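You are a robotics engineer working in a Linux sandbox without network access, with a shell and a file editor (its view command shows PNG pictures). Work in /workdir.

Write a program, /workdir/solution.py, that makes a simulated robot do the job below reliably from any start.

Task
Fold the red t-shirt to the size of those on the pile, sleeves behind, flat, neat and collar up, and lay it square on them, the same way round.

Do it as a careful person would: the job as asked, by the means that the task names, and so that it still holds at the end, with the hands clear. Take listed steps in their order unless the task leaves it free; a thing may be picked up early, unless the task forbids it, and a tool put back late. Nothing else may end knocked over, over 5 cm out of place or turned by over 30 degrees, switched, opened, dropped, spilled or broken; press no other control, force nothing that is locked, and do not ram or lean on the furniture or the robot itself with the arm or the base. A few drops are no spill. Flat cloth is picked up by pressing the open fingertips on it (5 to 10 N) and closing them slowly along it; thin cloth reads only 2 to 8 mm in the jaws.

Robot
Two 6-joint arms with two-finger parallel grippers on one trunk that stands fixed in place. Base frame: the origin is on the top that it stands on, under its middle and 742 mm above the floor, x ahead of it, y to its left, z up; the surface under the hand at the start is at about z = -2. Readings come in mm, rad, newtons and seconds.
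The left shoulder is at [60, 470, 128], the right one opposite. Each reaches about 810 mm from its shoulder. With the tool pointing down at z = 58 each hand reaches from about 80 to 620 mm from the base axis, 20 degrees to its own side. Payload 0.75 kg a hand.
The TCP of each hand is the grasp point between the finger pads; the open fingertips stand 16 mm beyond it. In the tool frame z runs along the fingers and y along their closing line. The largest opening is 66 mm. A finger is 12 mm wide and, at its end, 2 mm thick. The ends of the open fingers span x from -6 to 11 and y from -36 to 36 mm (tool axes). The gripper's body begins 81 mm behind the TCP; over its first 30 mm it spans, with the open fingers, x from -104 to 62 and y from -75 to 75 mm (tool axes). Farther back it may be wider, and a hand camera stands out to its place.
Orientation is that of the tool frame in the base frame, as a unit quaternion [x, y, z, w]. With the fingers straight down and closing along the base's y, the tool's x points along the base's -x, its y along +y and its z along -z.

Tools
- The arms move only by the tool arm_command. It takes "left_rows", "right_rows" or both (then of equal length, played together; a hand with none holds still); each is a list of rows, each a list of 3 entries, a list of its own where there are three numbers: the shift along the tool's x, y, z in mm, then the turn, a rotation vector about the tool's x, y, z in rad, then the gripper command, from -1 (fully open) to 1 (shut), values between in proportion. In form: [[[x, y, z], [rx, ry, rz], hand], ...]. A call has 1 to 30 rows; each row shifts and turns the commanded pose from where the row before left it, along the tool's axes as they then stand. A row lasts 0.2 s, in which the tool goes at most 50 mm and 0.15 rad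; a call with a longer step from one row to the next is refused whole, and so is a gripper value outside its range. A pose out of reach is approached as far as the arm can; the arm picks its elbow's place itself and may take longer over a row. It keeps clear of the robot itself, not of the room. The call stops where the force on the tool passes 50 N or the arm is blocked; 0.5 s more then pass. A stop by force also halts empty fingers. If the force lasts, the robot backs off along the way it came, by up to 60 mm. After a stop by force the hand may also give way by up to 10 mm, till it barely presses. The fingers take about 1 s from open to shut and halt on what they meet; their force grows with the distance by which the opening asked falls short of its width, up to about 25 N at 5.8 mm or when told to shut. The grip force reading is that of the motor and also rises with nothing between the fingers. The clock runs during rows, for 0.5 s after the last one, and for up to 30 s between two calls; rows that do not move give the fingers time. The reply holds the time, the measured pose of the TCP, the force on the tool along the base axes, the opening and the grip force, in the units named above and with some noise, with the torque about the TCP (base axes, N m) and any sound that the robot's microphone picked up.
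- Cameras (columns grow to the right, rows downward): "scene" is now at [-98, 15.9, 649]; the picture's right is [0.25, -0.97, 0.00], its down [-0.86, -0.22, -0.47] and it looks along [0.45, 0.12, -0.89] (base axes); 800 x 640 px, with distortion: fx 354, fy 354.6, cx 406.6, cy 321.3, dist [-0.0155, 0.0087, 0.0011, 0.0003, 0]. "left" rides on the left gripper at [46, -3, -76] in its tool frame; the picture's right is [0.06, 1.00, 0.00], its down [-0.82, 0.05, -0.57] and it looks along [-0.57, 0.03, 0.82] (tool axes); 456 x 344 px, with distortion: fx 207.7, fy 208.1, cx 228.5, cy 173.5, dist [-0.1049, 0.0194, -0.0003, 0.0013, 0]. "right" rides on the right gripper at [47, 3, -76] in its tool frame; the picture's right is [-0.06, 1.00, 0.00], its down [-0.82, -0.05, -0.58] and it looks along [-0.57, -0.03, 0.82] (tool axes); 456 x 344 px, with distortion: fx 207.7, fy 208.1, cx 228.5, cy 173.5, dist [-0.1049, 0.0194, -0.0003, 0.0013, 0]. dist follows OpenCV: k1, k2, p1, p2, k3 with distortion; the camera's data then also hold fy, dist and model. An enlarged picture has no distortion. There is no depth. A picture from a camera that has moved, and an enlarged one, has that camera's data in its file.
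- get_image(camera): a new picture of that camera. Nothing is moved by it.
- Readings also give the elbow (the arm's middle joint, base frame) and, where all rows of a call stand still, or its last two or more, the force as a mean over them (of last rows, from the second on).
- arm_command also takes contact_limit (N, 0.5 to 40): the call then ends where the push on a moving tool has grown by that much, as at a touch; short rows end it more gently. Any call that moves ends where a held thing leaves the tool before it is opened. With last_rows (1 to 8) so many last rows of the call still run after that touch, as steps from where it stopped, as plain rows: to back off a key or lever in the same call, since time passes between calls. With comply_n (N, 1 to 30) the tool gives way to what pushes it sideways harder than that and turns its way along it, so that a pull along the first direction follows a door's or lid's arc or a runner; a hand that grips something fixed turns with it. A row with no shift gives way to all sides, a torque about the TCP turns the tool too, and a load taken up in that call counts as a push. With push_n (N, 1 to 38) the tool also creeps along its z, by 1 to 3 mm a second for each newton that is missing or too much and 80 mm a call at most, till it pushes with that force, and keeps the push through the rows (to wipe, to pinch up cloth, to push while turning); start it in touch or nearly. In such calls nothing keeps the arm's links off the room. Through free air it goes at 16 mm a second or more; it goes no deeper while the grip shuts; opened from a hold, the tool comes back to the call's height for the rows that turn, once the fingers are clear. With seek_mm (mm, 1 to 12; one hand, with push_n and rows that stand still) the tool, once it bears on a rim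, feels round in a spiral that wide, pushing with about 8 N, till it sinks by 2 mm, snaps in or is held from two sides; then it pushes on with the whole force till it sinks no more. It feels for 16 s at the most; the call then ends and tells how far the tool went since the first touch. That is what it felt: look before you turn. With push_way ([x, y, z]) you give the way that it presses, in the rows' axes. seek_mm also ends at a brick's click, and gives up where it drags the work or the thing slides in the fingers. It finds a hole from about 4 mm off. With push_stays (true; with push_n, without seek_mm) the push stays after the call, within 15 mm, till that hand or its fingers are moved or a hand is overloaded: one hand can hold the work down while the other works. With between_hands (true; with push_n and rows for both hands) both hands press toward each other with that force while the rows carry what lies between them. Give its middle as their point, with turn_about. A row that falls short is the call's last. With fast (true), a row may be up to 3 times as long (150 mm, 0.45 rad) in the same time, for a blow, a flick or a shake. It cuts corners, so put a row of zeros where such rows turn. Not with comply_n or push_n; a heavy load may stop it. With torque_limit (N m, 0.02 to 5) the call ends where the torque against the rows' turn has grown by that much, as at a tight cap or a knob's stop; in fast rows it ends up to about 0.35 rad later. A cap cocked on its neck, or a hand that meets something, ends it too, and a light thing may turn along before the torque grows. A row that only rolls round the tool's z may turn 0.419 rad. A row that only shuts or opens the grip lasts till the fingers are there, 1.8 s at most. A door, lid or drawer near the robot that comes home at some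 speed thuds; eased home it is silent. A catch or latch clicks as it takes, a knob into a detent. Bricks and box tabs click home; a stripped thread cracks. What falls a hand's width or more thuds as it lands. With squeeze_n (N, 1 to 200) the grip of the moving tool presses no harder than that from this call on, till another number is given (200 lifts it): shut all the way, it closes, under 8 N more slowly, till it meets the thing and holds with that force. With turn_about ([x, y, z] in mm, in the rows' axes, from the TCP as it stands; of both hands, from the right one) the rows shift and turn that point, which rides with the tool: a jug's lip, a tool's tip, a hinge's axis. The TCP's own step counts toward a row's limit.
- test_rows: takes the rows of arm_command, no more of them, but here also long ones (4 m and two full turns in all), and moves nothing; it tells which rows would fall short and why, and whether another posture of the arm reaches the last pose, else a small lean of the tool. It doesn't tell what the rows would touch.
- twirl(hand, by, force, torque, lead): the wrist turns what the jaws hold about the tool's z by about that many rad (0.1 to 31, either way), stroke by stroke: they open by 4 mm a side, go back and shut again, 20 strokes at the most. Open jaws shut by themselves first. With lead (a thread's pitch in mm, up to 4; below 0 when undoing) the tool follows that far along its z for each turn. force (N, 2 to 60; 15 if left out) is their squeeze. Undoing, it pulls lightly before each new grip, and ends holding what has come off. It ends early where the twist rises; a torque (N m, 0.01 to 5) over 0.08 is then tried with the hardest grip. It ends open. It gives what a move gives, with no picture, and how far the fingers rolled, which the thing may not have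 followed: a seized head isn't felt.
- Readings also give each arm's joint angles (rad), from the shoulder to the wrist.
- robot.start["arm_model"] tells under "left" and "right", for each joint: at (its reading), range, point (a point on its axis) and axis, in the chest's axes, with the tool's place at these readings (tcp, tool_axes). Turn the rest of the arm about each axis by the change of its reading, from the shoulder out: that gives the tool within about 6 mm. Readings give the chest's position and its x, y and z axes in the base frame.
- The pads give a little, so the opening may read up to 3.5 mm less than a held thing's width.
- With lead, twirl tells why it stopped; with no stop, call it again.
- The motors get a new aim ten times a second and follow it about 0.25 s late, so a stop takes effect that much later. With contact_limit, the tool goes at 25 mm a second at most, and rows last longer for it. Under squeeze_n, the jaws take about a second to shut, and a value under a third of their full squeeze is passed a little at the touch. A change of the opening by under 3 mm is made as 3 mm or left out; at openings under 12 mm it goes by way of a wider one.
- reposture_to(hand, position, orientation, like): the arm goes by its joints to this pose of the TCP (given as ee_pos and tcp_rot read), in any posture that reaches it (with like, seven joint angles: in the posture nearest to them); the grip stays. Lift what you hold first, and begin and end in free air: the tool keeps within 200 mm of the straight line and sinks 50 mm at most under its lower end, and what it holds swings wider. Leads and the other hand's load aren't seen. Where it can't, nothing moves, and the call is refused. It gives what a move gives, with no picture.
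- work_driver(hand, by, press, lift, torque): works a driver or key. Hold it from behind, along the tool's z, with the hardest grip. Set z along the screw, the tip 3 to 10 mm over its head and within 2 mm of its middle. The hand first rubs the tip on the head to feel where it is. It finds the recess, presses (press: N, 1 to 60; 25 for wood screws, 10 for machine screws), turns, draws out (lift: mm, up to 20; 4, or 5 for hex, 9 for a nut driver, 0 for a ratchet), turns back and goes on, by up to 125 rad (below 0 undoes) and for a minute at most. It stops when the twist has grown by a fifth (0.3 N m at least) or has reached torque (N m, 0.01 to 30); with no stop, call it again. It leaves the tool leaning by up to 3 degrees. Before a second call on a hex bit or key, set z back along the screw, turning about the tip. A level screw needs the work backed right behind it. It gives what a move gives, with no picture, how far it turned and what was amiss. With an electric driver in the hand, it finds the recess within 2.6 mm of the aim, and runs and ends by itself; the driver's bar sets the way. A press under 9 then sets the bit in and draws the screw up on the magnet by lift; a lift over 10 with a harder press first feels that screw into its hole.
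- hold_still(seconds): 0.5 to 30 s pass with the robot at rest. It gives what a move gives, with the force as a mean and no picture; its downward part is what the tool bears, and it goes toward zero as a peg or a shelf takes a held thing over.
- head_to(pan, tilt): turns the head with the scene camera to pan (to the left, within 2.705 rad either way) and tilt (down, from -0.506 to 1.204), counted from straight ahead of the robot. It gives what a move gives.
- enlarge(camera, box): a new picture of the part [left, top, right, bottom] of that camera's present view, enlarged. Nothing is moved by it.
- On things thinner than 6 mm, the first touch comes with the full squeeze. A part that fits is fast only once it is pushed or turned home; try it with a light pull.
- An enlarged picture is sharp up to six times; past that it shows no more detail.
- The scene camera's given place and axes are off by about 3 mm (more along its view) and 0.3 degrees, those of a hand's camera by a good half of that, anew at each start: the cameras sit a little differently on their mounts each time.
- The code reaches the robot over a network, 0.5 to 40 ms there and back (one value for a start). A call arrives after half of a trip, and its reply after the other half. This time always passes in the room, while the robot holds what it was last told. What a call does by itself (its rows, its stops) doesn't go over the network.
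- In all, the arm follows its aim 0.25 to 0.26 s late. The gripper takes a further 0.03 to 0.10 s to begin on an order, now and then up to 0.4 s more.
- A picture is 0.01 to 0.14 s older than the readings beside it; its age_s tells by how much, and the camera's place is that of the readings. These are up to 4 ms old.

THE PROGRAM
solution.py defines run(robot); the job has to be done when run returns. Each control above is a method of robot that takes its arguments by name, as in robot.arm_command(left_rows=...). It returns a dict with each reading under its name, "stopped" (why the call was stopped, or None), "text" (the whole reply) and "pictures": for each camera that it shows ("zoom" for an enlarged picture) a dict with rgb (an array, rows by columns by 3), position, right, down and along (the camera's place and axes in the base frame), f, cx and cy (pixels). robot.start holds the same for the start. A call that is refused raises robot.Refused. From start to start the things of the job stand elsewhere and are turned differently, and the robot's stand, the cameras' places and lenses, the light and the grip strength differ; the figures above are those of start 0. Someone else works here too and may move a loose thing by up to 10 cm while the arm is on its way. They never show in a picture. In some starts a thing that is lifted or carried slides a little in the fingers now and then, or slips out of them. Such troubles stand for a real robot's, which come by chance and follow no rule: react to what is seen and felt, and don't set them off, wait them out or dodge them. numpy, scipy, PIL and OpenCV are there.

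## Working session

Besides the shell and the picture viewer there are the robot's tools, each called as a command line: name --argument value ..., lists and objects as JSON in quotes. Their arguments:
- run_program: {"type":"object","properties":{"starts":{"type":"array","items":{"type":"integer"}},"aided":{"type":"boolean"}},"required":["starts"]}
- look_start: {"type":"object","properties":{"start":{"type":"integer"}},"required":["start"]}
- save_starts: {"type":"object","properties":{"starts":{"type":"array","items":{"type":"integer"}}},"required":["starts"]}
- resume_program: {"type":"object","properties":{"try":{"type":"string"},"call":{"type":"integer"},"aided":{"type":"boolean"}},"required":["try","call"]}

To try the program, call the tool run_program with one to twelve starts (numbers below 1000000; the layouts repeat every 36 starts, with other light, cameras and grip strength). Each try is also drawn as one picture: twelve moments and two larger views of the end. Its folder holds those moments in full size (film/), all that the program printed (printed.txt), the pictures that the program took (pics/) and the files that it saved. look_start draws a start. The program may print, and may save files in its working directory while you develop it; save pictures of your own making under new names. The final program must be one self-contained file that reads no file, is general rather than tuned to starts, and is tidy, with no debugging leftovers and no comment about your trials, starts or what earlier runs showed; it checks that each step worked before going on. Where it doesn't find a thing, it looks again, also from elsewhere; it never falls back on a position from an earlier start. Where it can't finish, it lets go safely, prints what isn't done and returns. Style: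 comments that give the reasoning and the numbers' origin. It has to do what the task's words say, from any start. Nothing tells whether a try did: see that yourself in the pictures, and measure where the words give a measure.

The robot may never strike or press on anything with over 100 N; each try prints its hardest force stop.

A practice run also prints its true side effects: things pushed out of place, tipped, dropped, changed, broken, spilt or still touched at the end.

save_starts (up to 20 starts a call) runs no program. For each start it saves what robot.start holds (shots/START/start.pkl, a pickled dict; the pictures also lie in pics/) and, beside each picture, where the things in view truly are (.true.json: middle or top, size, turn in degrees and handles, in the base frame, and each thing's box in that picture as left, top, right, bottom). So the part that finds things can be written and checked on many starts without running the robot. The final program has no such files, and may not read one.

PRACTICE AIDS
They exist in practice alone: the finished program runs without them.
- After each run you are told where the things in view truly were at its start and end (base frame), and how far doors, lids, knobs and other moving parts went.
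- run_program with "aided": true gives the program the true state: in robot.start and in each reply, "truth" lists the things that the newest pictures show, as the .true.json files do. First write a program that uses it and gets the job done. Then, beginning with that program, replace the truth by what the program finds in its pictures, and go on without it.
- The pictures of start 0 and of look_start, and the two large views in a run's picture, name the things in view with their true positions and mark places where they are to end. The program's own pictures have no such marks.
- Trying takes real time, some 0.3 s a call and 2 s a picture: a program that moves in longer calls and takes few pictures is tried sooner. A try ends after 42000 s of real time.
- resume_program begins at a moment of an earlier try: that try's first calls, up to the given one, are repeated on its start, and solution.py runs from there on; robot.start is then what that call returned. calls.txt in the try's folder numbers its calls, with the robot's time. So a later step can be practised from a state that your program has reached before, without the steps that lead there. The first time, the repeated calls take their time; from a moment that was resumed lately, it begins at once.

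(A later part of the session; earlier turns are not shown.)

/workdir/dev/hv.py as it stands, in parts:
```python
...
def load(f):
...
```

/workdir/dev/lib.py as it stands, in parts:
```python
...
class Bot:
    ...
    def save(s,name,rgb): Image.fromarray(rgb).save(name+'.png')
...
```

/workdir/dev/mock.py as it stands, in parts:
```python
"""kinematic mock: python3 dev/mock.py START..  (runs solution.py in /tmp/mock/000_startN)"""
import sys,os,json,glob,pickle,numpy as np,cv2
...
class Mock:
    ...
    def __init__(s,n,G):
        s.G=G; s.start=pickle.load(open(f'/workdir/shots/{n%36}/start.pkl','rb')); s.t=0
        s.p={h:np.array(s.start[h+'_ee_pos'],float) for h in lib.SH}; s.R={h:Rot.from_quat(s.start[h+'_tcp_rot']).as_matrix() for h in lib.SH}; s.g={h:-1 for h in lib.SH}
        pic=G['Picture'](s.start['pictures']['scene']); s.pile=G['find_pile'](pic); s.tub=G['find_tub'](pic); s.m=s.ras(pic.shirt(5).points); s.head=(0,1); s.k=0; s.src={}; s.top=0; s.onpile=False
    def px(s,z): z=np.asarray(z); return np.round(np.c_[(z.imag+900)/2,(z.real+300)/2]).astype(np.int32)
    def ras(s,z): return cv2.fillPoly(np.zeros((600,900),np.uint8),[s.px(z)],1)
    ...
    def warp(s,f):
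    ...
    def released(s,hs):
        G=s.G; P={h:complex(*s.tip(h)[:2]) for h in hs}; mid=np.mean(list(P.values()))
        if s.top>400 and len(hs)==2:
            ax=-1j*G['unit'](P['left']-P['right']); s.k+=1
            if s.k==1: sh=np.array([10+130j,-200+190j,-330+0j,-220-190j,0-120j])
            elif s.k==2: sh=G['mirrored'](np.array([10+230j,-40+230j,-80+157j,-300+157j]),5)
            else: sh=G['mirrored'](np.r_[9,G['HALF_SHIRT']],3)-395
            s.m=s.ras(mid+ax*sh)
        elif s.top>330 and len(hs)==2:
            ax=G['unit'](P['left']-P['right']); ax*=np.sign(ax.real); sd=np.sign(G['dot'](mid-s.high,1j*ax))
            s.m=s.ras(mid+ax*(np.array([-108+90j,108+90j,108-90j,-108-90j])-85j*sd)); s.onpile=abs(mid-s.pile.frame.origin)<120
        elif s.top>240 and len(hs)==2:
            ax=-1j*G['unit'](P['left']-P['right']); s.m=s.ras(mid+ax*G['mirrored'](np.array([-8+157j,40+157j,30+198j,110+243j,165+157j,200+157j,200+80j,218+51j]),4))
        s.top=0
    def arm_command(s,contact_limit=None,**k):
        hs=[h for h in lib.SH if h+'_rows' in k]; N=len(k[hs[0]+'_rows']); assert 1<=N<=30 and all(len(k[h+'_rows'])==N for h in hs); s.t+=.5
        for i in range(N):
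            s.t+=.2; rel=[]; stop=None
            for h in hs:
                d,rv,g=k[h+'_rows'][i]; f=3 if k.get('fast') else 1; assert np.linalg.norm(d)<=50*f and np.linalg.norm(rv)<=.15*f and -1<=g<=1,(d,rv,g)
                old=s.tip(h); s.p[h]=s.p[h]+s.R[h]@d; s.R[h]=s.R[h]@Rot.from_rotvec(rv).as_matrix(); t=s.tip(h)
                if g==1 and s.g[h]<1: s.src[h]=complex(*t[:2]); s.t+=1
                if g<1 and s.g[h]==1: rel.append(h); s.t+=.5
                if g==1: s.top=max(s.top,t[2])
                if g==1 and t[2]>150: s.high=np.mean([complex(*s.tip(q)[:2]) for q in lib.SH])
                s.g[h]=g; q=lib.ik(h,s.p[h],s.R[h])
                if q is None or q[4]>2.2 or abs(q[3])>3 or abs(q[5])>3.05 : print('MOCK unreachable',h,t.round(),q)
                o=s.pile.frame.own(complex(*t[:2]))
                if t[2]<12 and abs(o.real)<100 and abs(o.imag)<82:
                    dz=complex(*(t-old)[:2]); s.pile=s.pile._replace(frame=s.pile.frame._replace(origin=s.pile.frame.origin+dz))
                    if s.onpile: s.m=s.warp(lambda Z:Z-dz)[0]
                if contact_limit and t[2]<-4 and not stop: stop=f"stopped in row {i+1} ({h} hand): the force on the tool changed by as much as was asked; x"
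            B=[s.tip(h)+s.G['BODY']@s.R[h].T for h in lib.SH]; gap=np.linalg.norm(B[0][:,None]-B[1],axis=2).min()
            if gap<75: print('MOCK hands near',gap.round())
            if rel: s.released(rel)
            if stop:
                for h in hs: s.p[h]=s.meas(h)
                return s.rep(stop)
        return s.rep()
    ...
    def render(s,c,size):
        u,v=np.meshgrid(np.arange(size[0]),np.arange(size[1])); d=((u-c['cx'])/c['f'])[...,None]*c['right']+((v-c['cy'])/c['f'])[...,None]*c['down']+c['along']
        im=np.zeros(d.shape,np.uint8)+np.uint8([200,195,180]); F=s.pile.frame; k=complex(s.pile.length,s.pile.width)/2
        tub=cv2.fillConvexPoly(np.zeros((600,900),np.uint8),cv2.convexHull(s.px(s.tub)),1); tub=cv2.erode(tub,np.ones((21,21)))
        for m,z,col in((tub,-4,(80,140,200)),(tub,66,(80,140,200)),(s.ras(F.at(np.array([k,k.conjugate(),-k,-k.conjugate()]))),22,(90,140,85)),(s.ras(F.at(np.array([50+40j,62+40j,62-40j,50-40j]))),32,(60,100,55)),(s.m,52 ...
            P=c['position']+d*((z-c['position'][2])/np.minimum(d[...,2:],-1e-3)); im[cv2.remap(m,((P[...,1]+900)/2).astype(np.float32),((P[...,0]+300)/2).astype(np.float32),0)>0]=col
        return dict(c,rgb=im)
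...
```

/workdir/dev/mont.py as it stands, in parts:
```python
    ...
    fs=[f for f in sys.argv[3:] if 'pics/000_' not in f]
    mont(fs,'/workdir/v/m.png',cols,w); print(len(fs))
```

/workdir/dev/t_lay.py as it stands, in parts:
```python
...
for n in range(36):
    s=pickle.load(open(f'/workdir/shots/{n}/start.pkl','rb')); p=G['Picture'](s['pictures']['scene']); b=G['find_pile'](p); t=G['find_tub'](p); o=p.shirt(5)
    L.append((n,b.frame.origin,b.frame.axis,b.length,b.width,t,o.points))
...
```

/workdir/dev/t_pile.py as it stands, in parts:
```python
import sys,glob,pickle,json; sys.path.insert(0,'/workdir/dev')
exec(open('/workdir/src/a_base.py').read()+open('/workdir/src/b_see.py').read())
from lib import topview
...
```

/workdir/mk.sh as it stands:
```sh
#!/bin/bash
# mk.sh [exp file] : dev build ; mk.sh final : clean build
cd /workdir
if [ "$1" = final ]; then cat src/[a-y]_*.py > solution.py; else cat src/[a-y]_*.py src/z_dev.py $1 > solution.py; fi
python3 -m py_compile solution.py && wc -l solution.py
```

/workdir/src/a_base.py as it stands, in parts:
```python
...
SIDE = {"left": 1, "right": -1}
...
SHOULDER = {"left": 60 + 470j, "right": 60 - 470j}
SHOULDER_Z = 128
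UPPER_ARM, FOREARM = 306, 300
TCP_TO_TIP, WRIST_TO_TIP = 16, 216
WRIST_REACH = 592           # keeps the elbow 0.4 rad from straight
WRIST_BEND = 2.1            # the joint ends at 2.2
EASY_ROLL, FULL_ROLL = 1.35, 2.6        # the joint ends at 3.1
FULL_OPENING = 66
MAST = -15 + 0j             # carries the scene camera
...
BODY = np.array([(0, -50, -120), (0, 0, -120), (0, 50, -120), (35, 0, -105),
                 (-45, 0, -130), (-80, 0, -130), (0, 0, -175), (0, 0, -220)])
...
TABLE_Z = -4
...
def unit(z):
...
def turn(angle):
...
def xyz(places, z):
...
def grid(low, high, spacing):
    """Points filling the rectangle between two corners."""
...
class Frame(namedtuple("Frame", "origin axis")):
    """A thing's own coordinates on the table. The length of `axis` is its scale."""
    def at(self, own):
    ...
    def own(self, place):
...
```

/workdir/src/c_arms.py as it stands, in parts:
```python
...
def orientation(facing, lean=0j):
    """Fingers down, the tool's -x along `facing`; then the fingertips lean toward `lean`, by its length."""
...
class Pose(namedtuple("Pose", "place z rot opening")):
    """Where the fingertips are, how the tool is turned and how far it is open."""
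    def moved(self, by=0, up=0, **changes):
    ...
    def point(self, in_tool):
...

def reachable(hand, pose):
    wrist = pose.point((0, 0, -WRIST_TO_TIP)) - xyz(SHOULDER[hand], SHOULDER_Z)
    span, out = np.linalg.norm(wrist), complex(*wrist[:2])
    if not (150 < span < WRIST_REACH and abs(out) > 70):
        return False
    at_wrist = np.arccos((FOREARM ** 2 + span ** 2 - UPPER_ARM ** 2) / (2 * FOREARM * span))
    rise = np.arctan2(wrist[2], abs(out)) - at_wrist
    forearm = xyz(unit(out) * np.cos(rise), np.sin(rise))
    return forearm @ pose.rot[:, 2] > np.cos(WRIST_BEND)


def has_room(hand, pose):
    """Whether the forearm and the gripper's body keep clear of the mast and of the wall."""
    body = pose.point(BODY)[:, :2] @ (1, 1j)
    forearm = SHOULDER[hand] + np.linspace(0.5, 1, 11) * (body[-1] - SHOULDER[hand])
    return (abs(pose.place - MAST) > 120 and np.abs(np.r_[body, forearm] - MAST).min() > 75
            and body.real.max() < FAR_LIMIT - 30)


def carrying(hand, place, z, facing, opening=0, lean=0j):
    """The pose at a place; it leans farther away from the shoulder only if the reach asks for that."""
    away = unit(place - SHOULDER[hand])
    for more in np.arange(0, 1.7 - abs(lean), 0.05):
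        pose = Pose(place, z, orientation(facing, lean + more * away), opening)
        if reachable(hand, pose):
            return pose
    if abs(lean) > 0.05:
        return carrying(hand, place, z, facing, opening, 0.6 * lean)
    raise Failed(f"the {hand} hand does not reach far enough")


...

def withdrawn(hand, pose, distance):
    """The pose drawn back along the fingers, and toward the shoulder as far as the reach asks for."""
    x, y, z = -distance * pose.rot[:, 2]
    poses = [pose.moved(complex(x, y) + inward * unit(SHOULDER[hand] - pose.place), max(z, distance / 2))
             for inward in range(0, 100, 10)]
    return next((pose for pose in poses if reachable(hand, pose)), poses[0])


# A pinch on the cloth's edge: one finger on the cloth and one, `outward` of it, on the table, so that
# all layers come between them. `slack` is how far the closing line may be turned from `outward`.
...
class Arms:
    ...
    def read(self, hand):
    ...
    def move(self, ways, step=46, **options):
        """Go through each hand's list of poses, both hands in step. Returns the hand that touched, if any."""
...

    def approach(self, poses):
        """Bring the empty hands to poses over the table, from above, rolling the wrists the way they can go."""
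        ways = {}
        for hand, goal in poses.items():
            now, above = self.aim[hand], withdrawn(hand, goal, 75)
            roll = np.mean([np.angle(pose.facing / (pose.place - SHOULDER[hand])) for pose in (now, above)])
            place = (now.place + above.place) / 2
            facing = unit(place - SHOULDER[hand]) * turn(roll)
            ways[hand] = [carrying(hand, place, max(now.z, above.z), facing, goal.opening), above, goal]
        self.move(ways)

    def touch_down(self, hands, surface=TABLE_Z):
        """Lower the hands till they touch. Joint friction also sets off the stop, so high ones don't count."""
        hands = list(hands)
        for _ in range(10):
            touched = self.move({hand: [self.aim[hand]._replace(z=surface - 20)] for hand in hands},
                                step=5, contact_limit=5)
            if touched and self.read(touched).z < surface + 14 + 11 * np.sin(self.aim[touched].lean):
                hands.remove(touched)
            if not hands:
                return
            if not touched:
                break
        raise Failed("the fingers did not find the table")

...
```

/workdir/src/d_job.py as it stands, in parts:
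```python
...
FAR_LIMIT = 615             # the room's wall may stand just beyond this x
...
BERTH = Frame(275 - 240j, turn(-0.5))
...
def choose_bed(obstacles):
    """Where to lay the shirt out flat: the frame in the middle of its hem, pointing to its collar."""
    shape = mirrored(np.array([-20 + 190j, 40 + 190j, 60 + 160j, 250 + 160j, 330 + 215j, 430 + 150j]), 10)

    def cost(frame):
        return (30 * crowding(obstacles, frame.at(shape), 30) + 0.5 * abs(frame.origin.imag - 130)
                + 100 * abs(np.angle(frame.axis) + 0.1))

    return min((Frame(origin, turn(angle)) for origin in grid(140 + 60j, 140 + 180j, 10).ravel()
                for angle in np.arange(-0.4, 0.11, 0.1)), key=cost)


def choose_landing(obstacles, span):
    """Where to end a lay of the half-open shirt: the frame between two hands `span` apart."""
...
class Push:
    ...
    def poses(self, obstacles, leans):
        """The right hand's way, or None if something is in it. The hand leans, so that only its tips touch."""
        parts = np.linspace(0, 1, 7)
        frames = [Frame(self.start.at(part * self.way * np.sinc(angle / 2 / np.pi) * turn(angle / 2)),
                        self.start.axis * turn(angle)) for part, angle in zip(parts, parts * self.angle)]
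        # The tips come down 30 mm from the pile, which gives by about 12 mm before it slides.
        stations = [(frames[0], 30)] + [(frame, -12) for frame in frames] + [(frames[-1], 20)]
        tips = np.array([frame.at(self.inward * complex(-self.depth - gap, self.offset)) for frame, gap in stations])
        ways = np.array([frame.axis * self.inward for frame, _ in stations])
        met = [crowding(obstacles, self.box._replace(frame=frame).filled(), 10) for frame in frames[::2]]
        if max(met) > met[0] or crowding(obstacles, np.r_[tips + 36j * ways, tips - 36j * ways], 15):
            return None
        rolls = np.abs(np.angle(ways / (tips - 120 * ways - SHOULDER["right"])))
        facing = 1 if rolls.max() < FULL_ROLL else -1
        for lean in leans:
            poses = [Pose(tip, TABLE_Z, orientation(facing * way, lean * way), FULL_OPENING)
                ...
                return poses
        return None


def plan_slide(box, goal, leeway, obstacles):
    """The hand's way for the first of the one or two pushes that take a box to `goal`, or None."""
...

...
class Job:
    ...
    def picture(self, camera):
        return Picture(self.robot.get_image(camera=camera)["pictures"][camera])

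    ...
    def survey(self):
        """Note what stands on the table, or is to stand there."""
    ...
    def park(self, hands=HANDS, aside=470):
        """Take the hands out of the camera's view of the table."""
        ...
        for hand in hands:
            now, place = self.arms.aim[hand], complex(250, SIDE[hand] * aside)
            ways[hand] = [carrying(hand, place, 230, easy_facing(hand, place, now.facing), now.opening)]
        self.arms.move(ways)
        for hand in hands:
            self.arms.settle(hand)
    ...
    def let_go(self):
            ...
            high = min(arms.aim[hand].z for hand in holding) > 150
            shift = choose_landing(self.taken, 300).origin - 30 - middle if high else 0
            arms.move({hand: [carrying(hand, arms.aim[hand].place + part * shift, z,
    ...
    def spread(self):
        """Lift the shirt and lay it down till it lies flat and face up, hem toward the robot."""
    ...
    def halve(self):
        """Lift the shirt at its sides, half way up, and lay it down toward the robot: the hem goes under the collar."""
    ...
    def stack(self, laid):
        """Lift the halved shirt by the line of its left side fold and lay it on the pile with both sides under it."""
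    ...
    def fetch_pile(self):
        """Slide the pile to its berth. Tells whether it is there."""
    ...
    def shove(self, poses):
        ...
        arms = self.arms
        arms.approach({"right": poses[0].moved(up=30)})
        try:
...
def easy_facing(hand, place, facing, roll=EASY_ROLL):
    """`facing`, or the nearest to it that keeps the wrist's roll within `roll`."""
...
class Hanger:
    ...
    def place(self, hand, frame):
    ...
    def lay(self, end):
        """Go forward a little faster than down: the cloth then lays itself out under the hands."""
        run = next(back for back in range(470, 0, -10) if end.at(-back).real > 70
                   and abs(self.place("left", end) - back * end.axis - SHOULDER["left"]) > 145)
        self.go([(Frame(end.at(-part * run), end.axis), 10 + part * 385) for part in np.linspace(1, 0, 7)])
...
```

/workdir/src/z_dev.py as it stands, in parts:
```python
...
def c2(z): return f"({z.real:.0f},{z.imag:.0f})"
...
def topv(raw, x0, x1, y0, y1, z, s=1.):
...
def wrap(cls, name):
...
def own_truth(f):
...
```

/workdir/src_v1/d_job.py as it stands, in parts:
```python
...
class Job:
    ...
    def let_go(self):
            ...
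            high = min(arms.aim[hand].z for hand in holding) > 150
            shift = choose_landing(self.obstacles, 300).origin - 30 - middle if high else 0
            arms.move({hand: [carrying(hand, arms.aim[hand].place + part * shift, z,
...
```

```bash
cd /workdir && python3 - <<'E'
s=open('src/c_arms.py').read()
a=s.index("def reachable"); b=s.index("def has_room")
s=s[:a]+'''def joints(hand, pose):
    """Heading, upper arm from upright, elbow from straight, forearm's twist, wrist's bend and tool's roll."""
    x, y, z = pose.point((0, 0, -WRIST_TO_TIP)) - xyz(SHOULDER[hand], SHOULDER_Z)
    span = np.clip(np.linalg.norm((x, y, z)), 10, UPPER_ARM + FOREARM)
    elbow = np.arccos((span ** 2 - UPPER_ARM ** 2 - FOREARM ** 2) / (2 * UPPER_ARM * FOREARM))
    heading, upper = np.arctan2(y, x), np.arctan2(np.hypot(x, y), z) - np.angle(UPPER_ARM + FOREARM * turn(elbow))
    tool = Rotation.from_euler("ZY", (heading, upper + elbow)).as_matrix().T @ pose.rot
    sideways = tool[0] + 1j * tool[1]
    twist = np.angle(sideways[2] ** 2) / 2
    sideways /= turn(twist)
    return np.array([heading, upper, elbow, twist, np.arctan2(sideways[2].real, tool[2, 2]),
                     np.arctan2(*sideways[:2].imag)])


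def pose_of(hand, angles, opening):
    heading, upper, elbow = angles[:3]
    wrist = (UPPER_ARM + FOREARM * turn(elbow)) * turn(upper)      # up + i * outward
    rot = (Rotation.from_euler("ZY", (heading, upper + elbow)) * Rotation.from_euler("ZYZ", angles[3:])).as_matrix()
    x, y, z = WRIST_TO_TIP * rot[:, 2]
    return Pose(SHOULDER[hand] + wrist.imag * turn(heading) + complex(x, y), SHOULDER_Z + wrist.real + z, rot, opening)


def reachable(hand, pose):
    angles = joints(hand, pose)
    return np.all((JOINT_RANGES[:, 0] < angles) & (angles < JOINT_RANGES[:, 1]))


'''+s[b:]
a=s.index("def withdrawn"); b=s.index("# A pinch on the cloth's edge")
s=s[:a]+'''def withdrawn(hand, pose, distance):
    """The pose drawn back along the fingers, and leaning away from the shoulder if the reach asks for that."""
    x, y, z = -distance * pose.rot[:, 2]
    lean = pose.lean * unit(complex(*pose.rot[:2, 2]))
    return carrying(hand, pose.place + complex(x, y), pose.z + max(z, distance / 2), pose.facing, pose.opening, lean)


'''+s[b:]
a=s.index("    def approach"); b=s.index("    def touch_down")
s=s[:a]+'''    def swing(self, hand, goal):
        """Way points on which all joints turn evenly, so that none meets its end; raised where they would dip."""
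        start, parts, way = self.aim[hand], np.linspace(0, 1, 5)[1:-1], []
        for part in parts:
            angles = (1 - part) * joints(hand, start) + part * joints(hand, goal)
            pose = pose_of(hand, angles, goal.opening)
            while pose.z < start.z + part * (goal.z - start.z) and angles[1] > JOINT_RANGES[1, 0]:
                angles[1] -= 0.02
                pose = pose_of(hand, angles, goal.opening)
            way.append(pose)
        return way + [goal]

    def approach(self, poses, distance=75):
        """Bring the empty hands to poses over the table, from `distance` behind them."""
        self.move({hand: self.swing(hand, withdrawn(hand, goal, distance)) + [goal] for hand, goal in poses.items()})

'''+s[b:]
open('src/c_arms.py','w').write(s)
s=open('src/a_base.py').read()
a=s.index("WRIST_REACH ="); b=s.index("EASY_ROLL,")
s=s[:a]+'''# A little inside the joints' ends; the elbow keeps 0.43 rad from straight, where it would be weak and jerky.
JOINT_RANGES = np.array([(-3, 3), (-1.5, 1.38), (0.43, 2.8), (-1.6, 1.6), (-1.7, 2.1), (-2.9, 2.9)])
'''+s[b:]
open('src/a_base.py','w').write(s)
s=open('src/d_job.py').read()
a=s.index("        rolls = np.abs(np.angle(ways"); b=s.index("def plan_slide")
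s=s[:a]+'''        for lean, facing in product(leans, (1, -1)):
            poses = [Pose(tip, TABLE_Z, orientation(facing * way, lean * way), FULL_OPENING)
                     for tip, way in zip(tips, ways)]
            if all(reachable("right", pose) and has_room("right", pose) for pose in poses):
                wrist_flips = np.abs(np.diff([joints("right", pose) for pose in poses], axis=0)).max() > 1
                if not wrist_flips:
                    return poses
        return None


'''+s[b:]
s=s.replace('''            now, place = self.arms.aim[hand], complex(250, SIDE[hand] * aside)
            ways[hand] = [carrying(hand, place, 230, easy_facing(hand, place, now.facing), now.opening)]
''','''            now, place = self.arms.aim[hand], complex(250, SIDE[hand] * aside)
            facing = turn(-np.clip(joints(hand, now)[5], -EASY_ROLL, EASY_ROLL))
            ways[hand] = self.arms.swing(hand, carrying(hand, place, 230, facing, now.opening))
''')
s=s.replace('arms.approach({"right": poses[0].moved(up=30)})','arms.approach({"right": poses[0].moved(up=25)}, 130)')
open('src/d_job.py','w').write(s)
s=open('dev/mock.py').read()
s=s.replace("if q is None or q[4]>2.2 or abs(q[3])>3 or abs(q[5])>3.05 :","""qq=s.G['joints'](h,s.G['Pose'](complex(*t[:2]),t[2],s.R[h],0))
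                if abs(qq[3]-s.tw.get(h,0))>2 and abs(qq[4])>.05: print('MOCK flip',h,t.round(),qq.round(2))
                s.tw[h]=qq[3]
                if not s.G['has_room'](h,s.G['Pose'](complex(*t[:2]),t[2],s.R[h],0)): print('MOCK no room',h,t.round())
                if q is None or qq[4]>2.2 or abs(qq[5])>3.05 or qq[1]>1.42:""").replace("s.t=0\n","s.t=0; s.tw={}\n")
s=s.replace("""if s.k==1: sh=np.array([10+130j,-200+190j,-330+0j,-220-190j,0-120j])
            elif s.k==2: sh=G['mirrored'](np.array([10+230j,-40+230j,-80+157j,-300+157j]),5)
            else: sh=G['mirrored'](np.r_[9,G['HALF_SHIRT']],3)-395
""","""if mid.real>300: sh=G['mirrored'](np.array([10+230j,-40+230j,-80+157j,-300+157j]),5); s.lem=None
            else: sh=420-G['mirrored'](np.r_[9,G['HALF_SHIRT']],3); s.lem=(mid+255*ax,ax)
""").replace("if s.top>400 and len(hs)==2","if s.top>440 and len(hs)==2").replace("s.onpile=False\n","s.onpile=False; s.lem=None; s.touching=None\n")
s=s.replace("s.onpile=abs(mid-s.pile.frame.origin)<120","s.onpile=abs(mid-s.pile.frame.origin)<120; s.lem=(mid+ax*(-55-85j*sd),ax)")
s=s.replace("200+80j,218+51j]),4))","200+80j,218+51j]),4)); s.lem=(mid+50*ax,ax)")
a=s.index("                if t[2]<12 and abs(o.real)"); b=s.index("                if contact_limit and")
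s=s[:a]+'''                if t[2]<12 and abs(o.real)<s.pile.length/2-11.5 and abs(o.imag)<s.pile.width/2-11.5:
                    hf=s.G['Frame'](complex(*t[:2]),s.G['Pose'](0,0,s.R[h],0).facing)
                    if s.touching:
                        f0=s.touching; F=s.pile.frame; s.pile=s.pile._replace(frame=s.G['Frame'](hf.at(f0.own(F.origin)),F.axis*hf.axis/f0.axis))
                        if s.onpile: s.m=s.warp(lambda Z:f0.at(hf.own(Z)))[0]; s.lem=(hf.at(f0.own(s.lem[0])),s.lem[1]*hf.axis/f0.axis)
                    s.touching=hf
                elif h=='right': s.touching=None
'''+s[b:]
s=s.replace("(s.m,52 if s.onpile else 0,(190,70,50))):","(s.m,52 if s.onpile else 0,(190,70,50)))+(tuple((s.ras(s.lem[0]+s.lem[1]*(o+r*np.exp(1j*np.linspace(0,6.2,30)))),56 if s.onpile else 4,col) for o,r,col in((0,38,(220,190,40)),(48*np.exp(-.6j),10,(70,120,50)))) if s.lem else ()):")
open('dev/mock.py','w').write(s)
E
cat > exp/e5.py <<'E'
MOST_LAYS = 6
def experiment(robot):
    job = Job(robot); job.park(aside=600)
    print('FETCH', job.fetch_pile())
    job.spread()
    print('FETCH', job.fetch_pile()); job.survey()
    laid = job.halve()
    job.stack(laid)
    print('END', own_truth(BERTH))
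@wrap(Job, 'shove')
def _(old, s, p):
    print(f'PUSH {c2(p[0].place)}->{c2(p[-2].place)} f{np.degrees(np.angle(p[0].facing)):4.0f}>{np.degrees(np.angle(p[-1].facing)):4.0f} l{p[0].lean:.2f}'); return old(s, p)
E
./mk.sh exp/e5.py; python3 dev/t_push.py | grep -c NONE;  python3 dev/t_push.py | grep NONE; time python3 dev/mock.py 0 8 9 29
```

```text
1216 solution.py
4
20 (325,-407) -38 NONE 2 ( 257,-507)->( 338,-390) f  52>  52 l0.55 | back 2 ( 156,-169)->( 298,-253) f -29> -29 l0.55 2.0s
31 (337,-535) -28 NONE 2 ( 292,-645)->( 381,-421) f  62>  61 l0.55 | back 2 ( 159,-166)->( 327,-274) f -29> -28 l0.55 1.3s
33 (430,-429)   8 NONE 2 ( 470,-545)->( 382,-356) f  98>  80 l0.55 | back 2 ( 154,-173)->( 338,-297) f -29> -10 l0.55 1.4s
30 (289,-338)  11 NONE 2 ( 301,-459)->( 258,-285) f 101>  81 l0.55 | back 2 ( 157,-169)->( 241,-219) f -29> -29 l0.55 1.0s
0 sim time 133
PUSH (325,-44)->(372,-198) f -78>-119 l0.55
FETCH True
MOCK no room right [ 80. -86. 395.]
MOCK no room left [520. 286.  10.]
MOCK no room left [520. 286.  37.]
MOCK no room left [520. 286.  63.]
MOCK no room left [520. 286.  90.]
FLAT False 1.00 len 311 free 232 None None
FLAT True 1.01 len 429 free 242 (264,-1) None
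FETCH True
FLAT True 1.01 len 429 free 242 (264,-1) None
HALF (-9,-1) -0 [228.] (59,1) None
  glance ['(-114,105)387 o2.0', '(85,105)387 o2.0'] None
  glance ['(-114,-105)177 o2.0', '(85,-105)177 o2.0'] None
  glance ['(-114,-40)87 o2.0', '(85,-40)87 o2.0'] None
  glance ['(-114,45)70 o2.0', '(85,45)70 o2.0'] None
  glance ['(-114,74)59 o2.0', '(85,74)59 o2.0'] None
END None
8 sim time 127
PUSH (341,-489)->(234,-292) f 111>  61 l0.55
FETCH True
MOCK no room right [ 80. -21. 395.]
MOCK no room right [104. -21. 374.]
MOCK no room left [520. 241.  10.]
MOCK no room left [520. 241.  37.]
MOCK no room left [520. 241.  63.]
MOCK no room left [520. 241.  90.]
FLAT False 1.00 len 311 free 231 None None
FLAT True 1.01 len 429 free 242 (264,-1) None
FETCH True
FLAT True 1.01 len 429 free 242 (264,-1) None
HALF (-9,-1) -0 [228.] (59,1) None
  glance ['(-114,105)387 o2.0', '(85,105)387 o2.0'] None
  glance ['(-114,-105)177 o2.0', '(85,-105)177 o2.0'] None
  glance ['(-114,-40)87 o2.0', '(85,-40)87 o2.0'] None
  glance ['(-114,45)70 o2.0', '(85,45)70 o2.0'] None
  glance ['(-114,74)59 o2.0', '(85,74)59 o2.0'] None
END None
9 sim time 155
PUSH (371,-72)->(462,-252) f -65>-119 l0.55
PUSH (516,-349)->(368,-288) f 156> 151 l0.35
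MOCK no room right [ 522. -451.  191.]
MOCK no room right [ 528. -437.  183.]
MOCK no room right [ 533. -423.  175.]
MOCK no room right [ 539. -409.  167.]
MOCK no room right [ 545. -395.  159.]
MOCK no room right [ 551. -381.  151.]
MOCK no room right [ 556. -367.  143.]
MOCK no room right [ 543. -361.  102.]
MOCK no room right [ 529. -355.   62.]
PUSH (456,-321)->(361,-278) f 152> 151 l0.55
MOCK no room right [ 506. -384.  150.]
MOCK no room right [ 516. -353.  132.]
MOCK no room right [ 496. -342.   95.]
FETCH True
MOCK no room right [ 80. -31. 395.]
MOCK no room left [520. 231.  10.]
MOCK no room left [520. 231.  37.]
MOCK no room left [520. 231.  63.]
MOCK no room left [520. 231.  90.]
MOCK no room left [510. 251. 108.]
FLAT False 1.00 len 311 free 232 None None
FLAT True 1.01 len 429 free 242 (264,-1) None
FETCH True
FLAT True 1.01 len 429 free 242 (264,-1) None
HALF (-9,-1) -0 [228.] (59,1) None
  glance ['(-114,105)387 o2.0', '(85,105)387 o2.0'] None
  glance ['(-114,-105)177 o2.0', '(85,-105)177 o2.0'] None
  glance ['(-114,-40)87 o2.0', '(85,-40)87 o2.0'] None
29 sim time 128
PUSH (23,-249)->(210,-161) f  23> -29 l0.55
MOCK no room right [ 113. -109.  132.]
FETCH True
MOCK no room right [ 80. -32. 395.]
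MOCK no room left [520. 232.  10.]
MOCK no room left [520. 232.  37.]
MOCK no room left [520. 232.  63.]
MOCK no room left [520. 232.  90.]
MOCK no room left [510. 252. 108.]
FLAT False 1.00 len 311 free 232 None None
FLAT True 1.01 len 429 free 242 (264,-1) None
FETCH True
FLAT True 1.01 len 429 free 242 (264,-1) None
HALF (-9,-1) -0 [228.] (59,1) None
  glance ['(-114,105)387 o2.0', '(85,105)387 o2.0'] None
  glance ['(-114,-105)177 o2.0', '(85,-105)177 o2.0'] None
  glance ['(-114,-40)87 o2.0', '(85,-40)87 o2.0'] None
  glance ['(-114,45)70 o2.0', '(85,45)70 o2.0'] None
  glance ['(-114,74)59 o2.0', '(85,74)59 o2.0'] None
END None
real	0m31.169s
user	0m29.816s
sys	0m2.096s
```

```bash
cd /workdir && cat > dev/t_wall.py <<'E'
import pickle,glob,numpy as np,sys,time
exec(''.join(open(f).read() for f in sorted(glob.glob('/workdir/src/[a-z]_*.py'))))
ims=[]
for n in range(36):
    s=pickle.load(open(f'/workdir/shots/{n}/start.pkl','rb')); tv=topv(s['pictures']['scene'],-200,900,-800,500,-4,5.).copy()
    for x in (600,700): cv2.line(tv,(0,(900-x)//5),(20,(900-x)//5),(255,0,0)); cv2.line(tv,(100,(900-x)//5),(110,(900-x)//5),(255,0,0))
    cv2.line(tv,(220,0),(220,220),(0,0,255))
    cv2.putText(tv,str(n),(3,14),0,.5,(255,255,0),2); ims.append(tv)
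Image.fromarray(np.vstack([np.hstack(ims[i:i+6]) for i in range(0,36,6)])).save('/workdir/v/m.png')
E
python3 dev/t_wall.py
```

```text
(no output)
```

View /workdir/v/m.png

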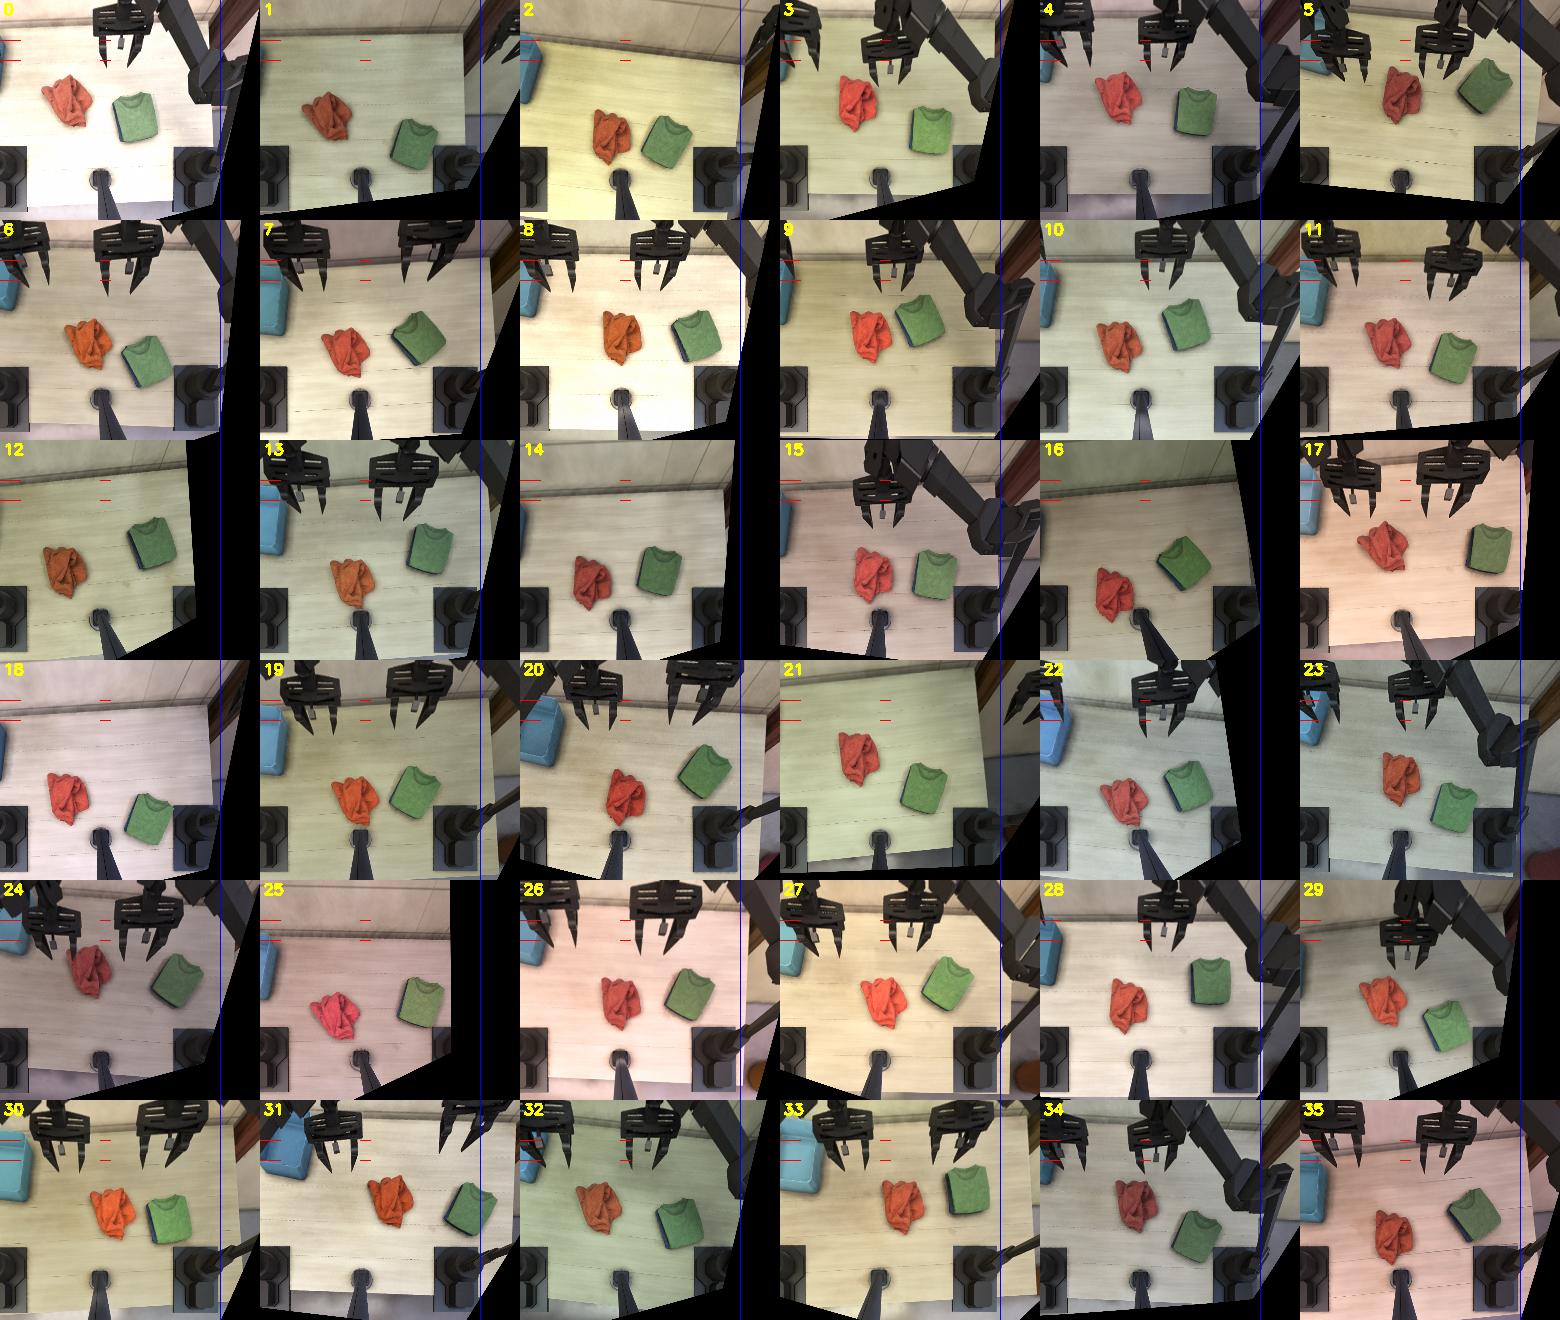

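```bash
cd /workdir && python3 - <<'E'
s=open('src/c_arms.py').read()
a=s.index("def has_room"); b=s.index("def carrying(")
s=s[:a]+'''def clear_of_wall(pose):
    return pose.point(BODY)[:, 0].max() < FAR_LIMIT - 30


def has_room(hand, pose):
    """Whether the forearm and the gripper's body keep clear of the mast and of the wall."""
    body = pose.point(BODY)[:, :2] @ (1, 1j)
    forearm = SHOULDER[hand] + np.linspace(0.5, 1, 11) * (body[-1] - SHOULDER[hand])
    return abs(pose.place - MAST) > 120 and np.abs(np.r_[body, forearm] - MAST).min() > 75 and clear_of_wall(pose)


'''+s[b:]
s=s.replace('''        if reachable(hand, pose):
            return pose
    if abs(lean)''','''        if reachable(hand, pose) and clear_of_wall(pose):
            return pose
    if abs(lean)''')
s=s.replace('''            pose = pose_of(hand, angles, goal.opening)
            while pose.z < start.z + part * (goal.z - start.z) and angles[1] > JOINT_RANGES[1, 0]:
''','''            pose, lowest = pose_of(hand, angles, goal.opening), start.z + part * (goal.z - start.z)
            while (pose.z < lowest or not clear_of_wall(pose)) and angles[1] > JOINT_RANGES[1, 0]:
''')
open('src/c_arms.py','w').write(s)
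E
./mk.sh exp/e5.py; (python3 dev/mock.py 9 5 16 7 > /tmp/m1.txt & python3 dev/mock.py 31 20 18 17 > /tmp/m2.txt; wait); cat /tmp/m1.txt /tmp/m2.txt | grep -v "glance\|FLAT" | cut -c1-150
```

```text
1219 solution.py
9 sim time 156
PUSH (371,-72)->(462,-252) f -65>-119 l0.55
PUSH (516,-349)->(368,-288) f 156> 151 l0.35
PUSH (456,-321)->(361,-278) f 152> 151 l0.55
FETCH True
MOCK no room right [ 80. -31. 395.]
FETCH True
HALF (-9,-1) -0 [228.] (59,1) None
END None
5 sim time 144
PUSH (518,-310)->(460,-376) f-131>-128 l0.35
PUSH (512,-554)->(338,-324) f 142> 151 l0.35
FETCH True
MOCK no room left [557.  34.  25.]
MOCK no room left [557.  34.  11.]
MOCK no room left [557.  34.  -3.]
MOCK no room left [557.  34. -16.]
FETCH True
HALF (-9,-1) -0 [228.] (59,1) None
END None
16 sim time 142
PUSH (340,-316)->(250,-245) f 132> 114 l0.55
PUSH (212,-46)->(320,-179) f 114>  67 l0.55
FETCH True
MOCK no room right [ 14. 127.  98.]
MOCK no room right [  2. 138.  64.]
MOCK no room right [ -7. 143. -15.]
MOCK no room right [ -7. 143.  25.]
MOCK no room right [-11. 152.  25.]
MOCK no room right [-11. 152.  12.]
MOCK no room right [-11. 152.  -2.]
MOCK no room right [-11. 152. -15.]
MOCK no room right [ -9. 152.  21.]
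MOCK no room right [ -7. 152.  57.]
MOCK no room right [ -6. 152.  94.]
MOCK no room right [ -4. 153. 130.]
MOCK no room right [ 12. 136. 157.]
MOCK no room right [ 28. 119. 184.]
MOCK no room right [ 45. 103. 211.]
MOCK no room right [ 61.  86. 239.]
MOCK no room right [ 77.  69. 266.]
MOCK no room right [ 93.  53. 293.]
MOCK no room right [109.  36. 320.]
MOCK no room right [ 80. -32. 395.]
FETCH True
HALF (-9,-1) -0 [228.] (59,1) None
7 sim time 141
PUSH (337,-413)->(189,-280) f 131>  67 l0.55
PUSH (145,-175)->(208,-185) f -18> -23 l0.55
FETCH True
MOCK no room right [ 80. -31. 395.]
MOCK no room right [104. -31. 374.]
FETCH True
HALF (-9,-1) -0 [228.] (59,1) None
END None
31 sim time 138
FETCH False
MOCK no room right [ 89.  -5. 407.]
MOCK no room right [ 53.   1. 395.]
MOCK no room right [ 77.  -4. 374.]
MOCK no room right [102.  -9. 352.]
MOCK no room right [ 94. -25.   6.]
MOCK no room right [ 94. -25.  33.]
MOCK no room right [ 94. -25.  59.]
MOCK no room right [ 94. -25.  86.]
PUSH (301,-651)->(369,-426) f  62>  61 l0.55
PUSH (488,-456)->(338,-324) f 152> 151 l0.45
FETCH True
HALF (-9,-1) -0 [228.] (59,1) None
END None
20 sim time 137
FETCH False
MOCK no room right [ 80. -30. 395.]
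MOCK no room right [104. -30. 374.]
PUSH (257,-508)->(337,-391) f  52>  52 l0.55
PUSH (441,-475)->(338,-327) f 142> 151 l0.55
FETCH True
HALF (-9,-1) -0 [228.] (59,1) None
END None
18 sim time 129
PUSH (-44,-215)->(168,-236) f -22> -29 l0.55
FETCH True
MOCK no room right [ 80. -30. 395.]
FETCH True
HALF (-9,-1) -0 [228.] (59,1) None
END None
17 sim time 138
PUSH (314,-550)->(331,-367) f  81>  66 l0.55
PUSH (483,-373)->(346,-310) f 157> 151 l0.45
FETCH True
MOCK no room right [ 80. -30. 395.]
FETCH True
HALF (-9,-1) -0 [228.] (59,1) None
END None
```

```bash
cd /workdir && python3 - <<'E'
s=open('src/d_job.py').read()
s=s.replace("choose_landing(self.taken","choose_landing(self.obstacles")
s=s.replace('''    return min((Frame(origin, turn(angle)) for origin in grid(140 + 60j, 140 + 180j, 10).ravel()
                for angle in np.arange(-0.4, 0.11, 0.1)), key=cost)''','''    beds = [Frame(origin, turn(angle)) for origin in grid(140 + 60j, 160 + 180j, 10).ravel()
            for angle in np.arange(-0.3, 0.11, 0.1)]
    return min((bed for bed in beds if abs(bed.at(-155j) - MAST) > 135), key=cost)''')
s=s.replace("0.5 * abs(frame.origin.imag - 130)","0.5 * abs(frame.origin - (140 + 120j))")
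s=s.replace('''if end.at(-back).real > 70
                   and''','''if (self.place("right", end) - back * end.axis).real > 75
                   and''')
open('src/d_job.py','w').write(s)
E
./mk.sh exp/e5.py; python3 dev/mock.py 31 | grep -v "glance\|FLAT" | cut -c1-150
```

```text
1220 solution.py
31 sim time 145
FETCH False
MOCK no room left [ 13.  97. 395.]
MOCK no room left [ 38. 102. 374.]
PUSH (293,-646)->(381,-422) f  62>  61 l0.55
PUSH (488,-490)->(335,-329) f 151> 151 l0.45
FETCH True
HALF (-9,-1) -0 [228.] (59,1) None
END None
```

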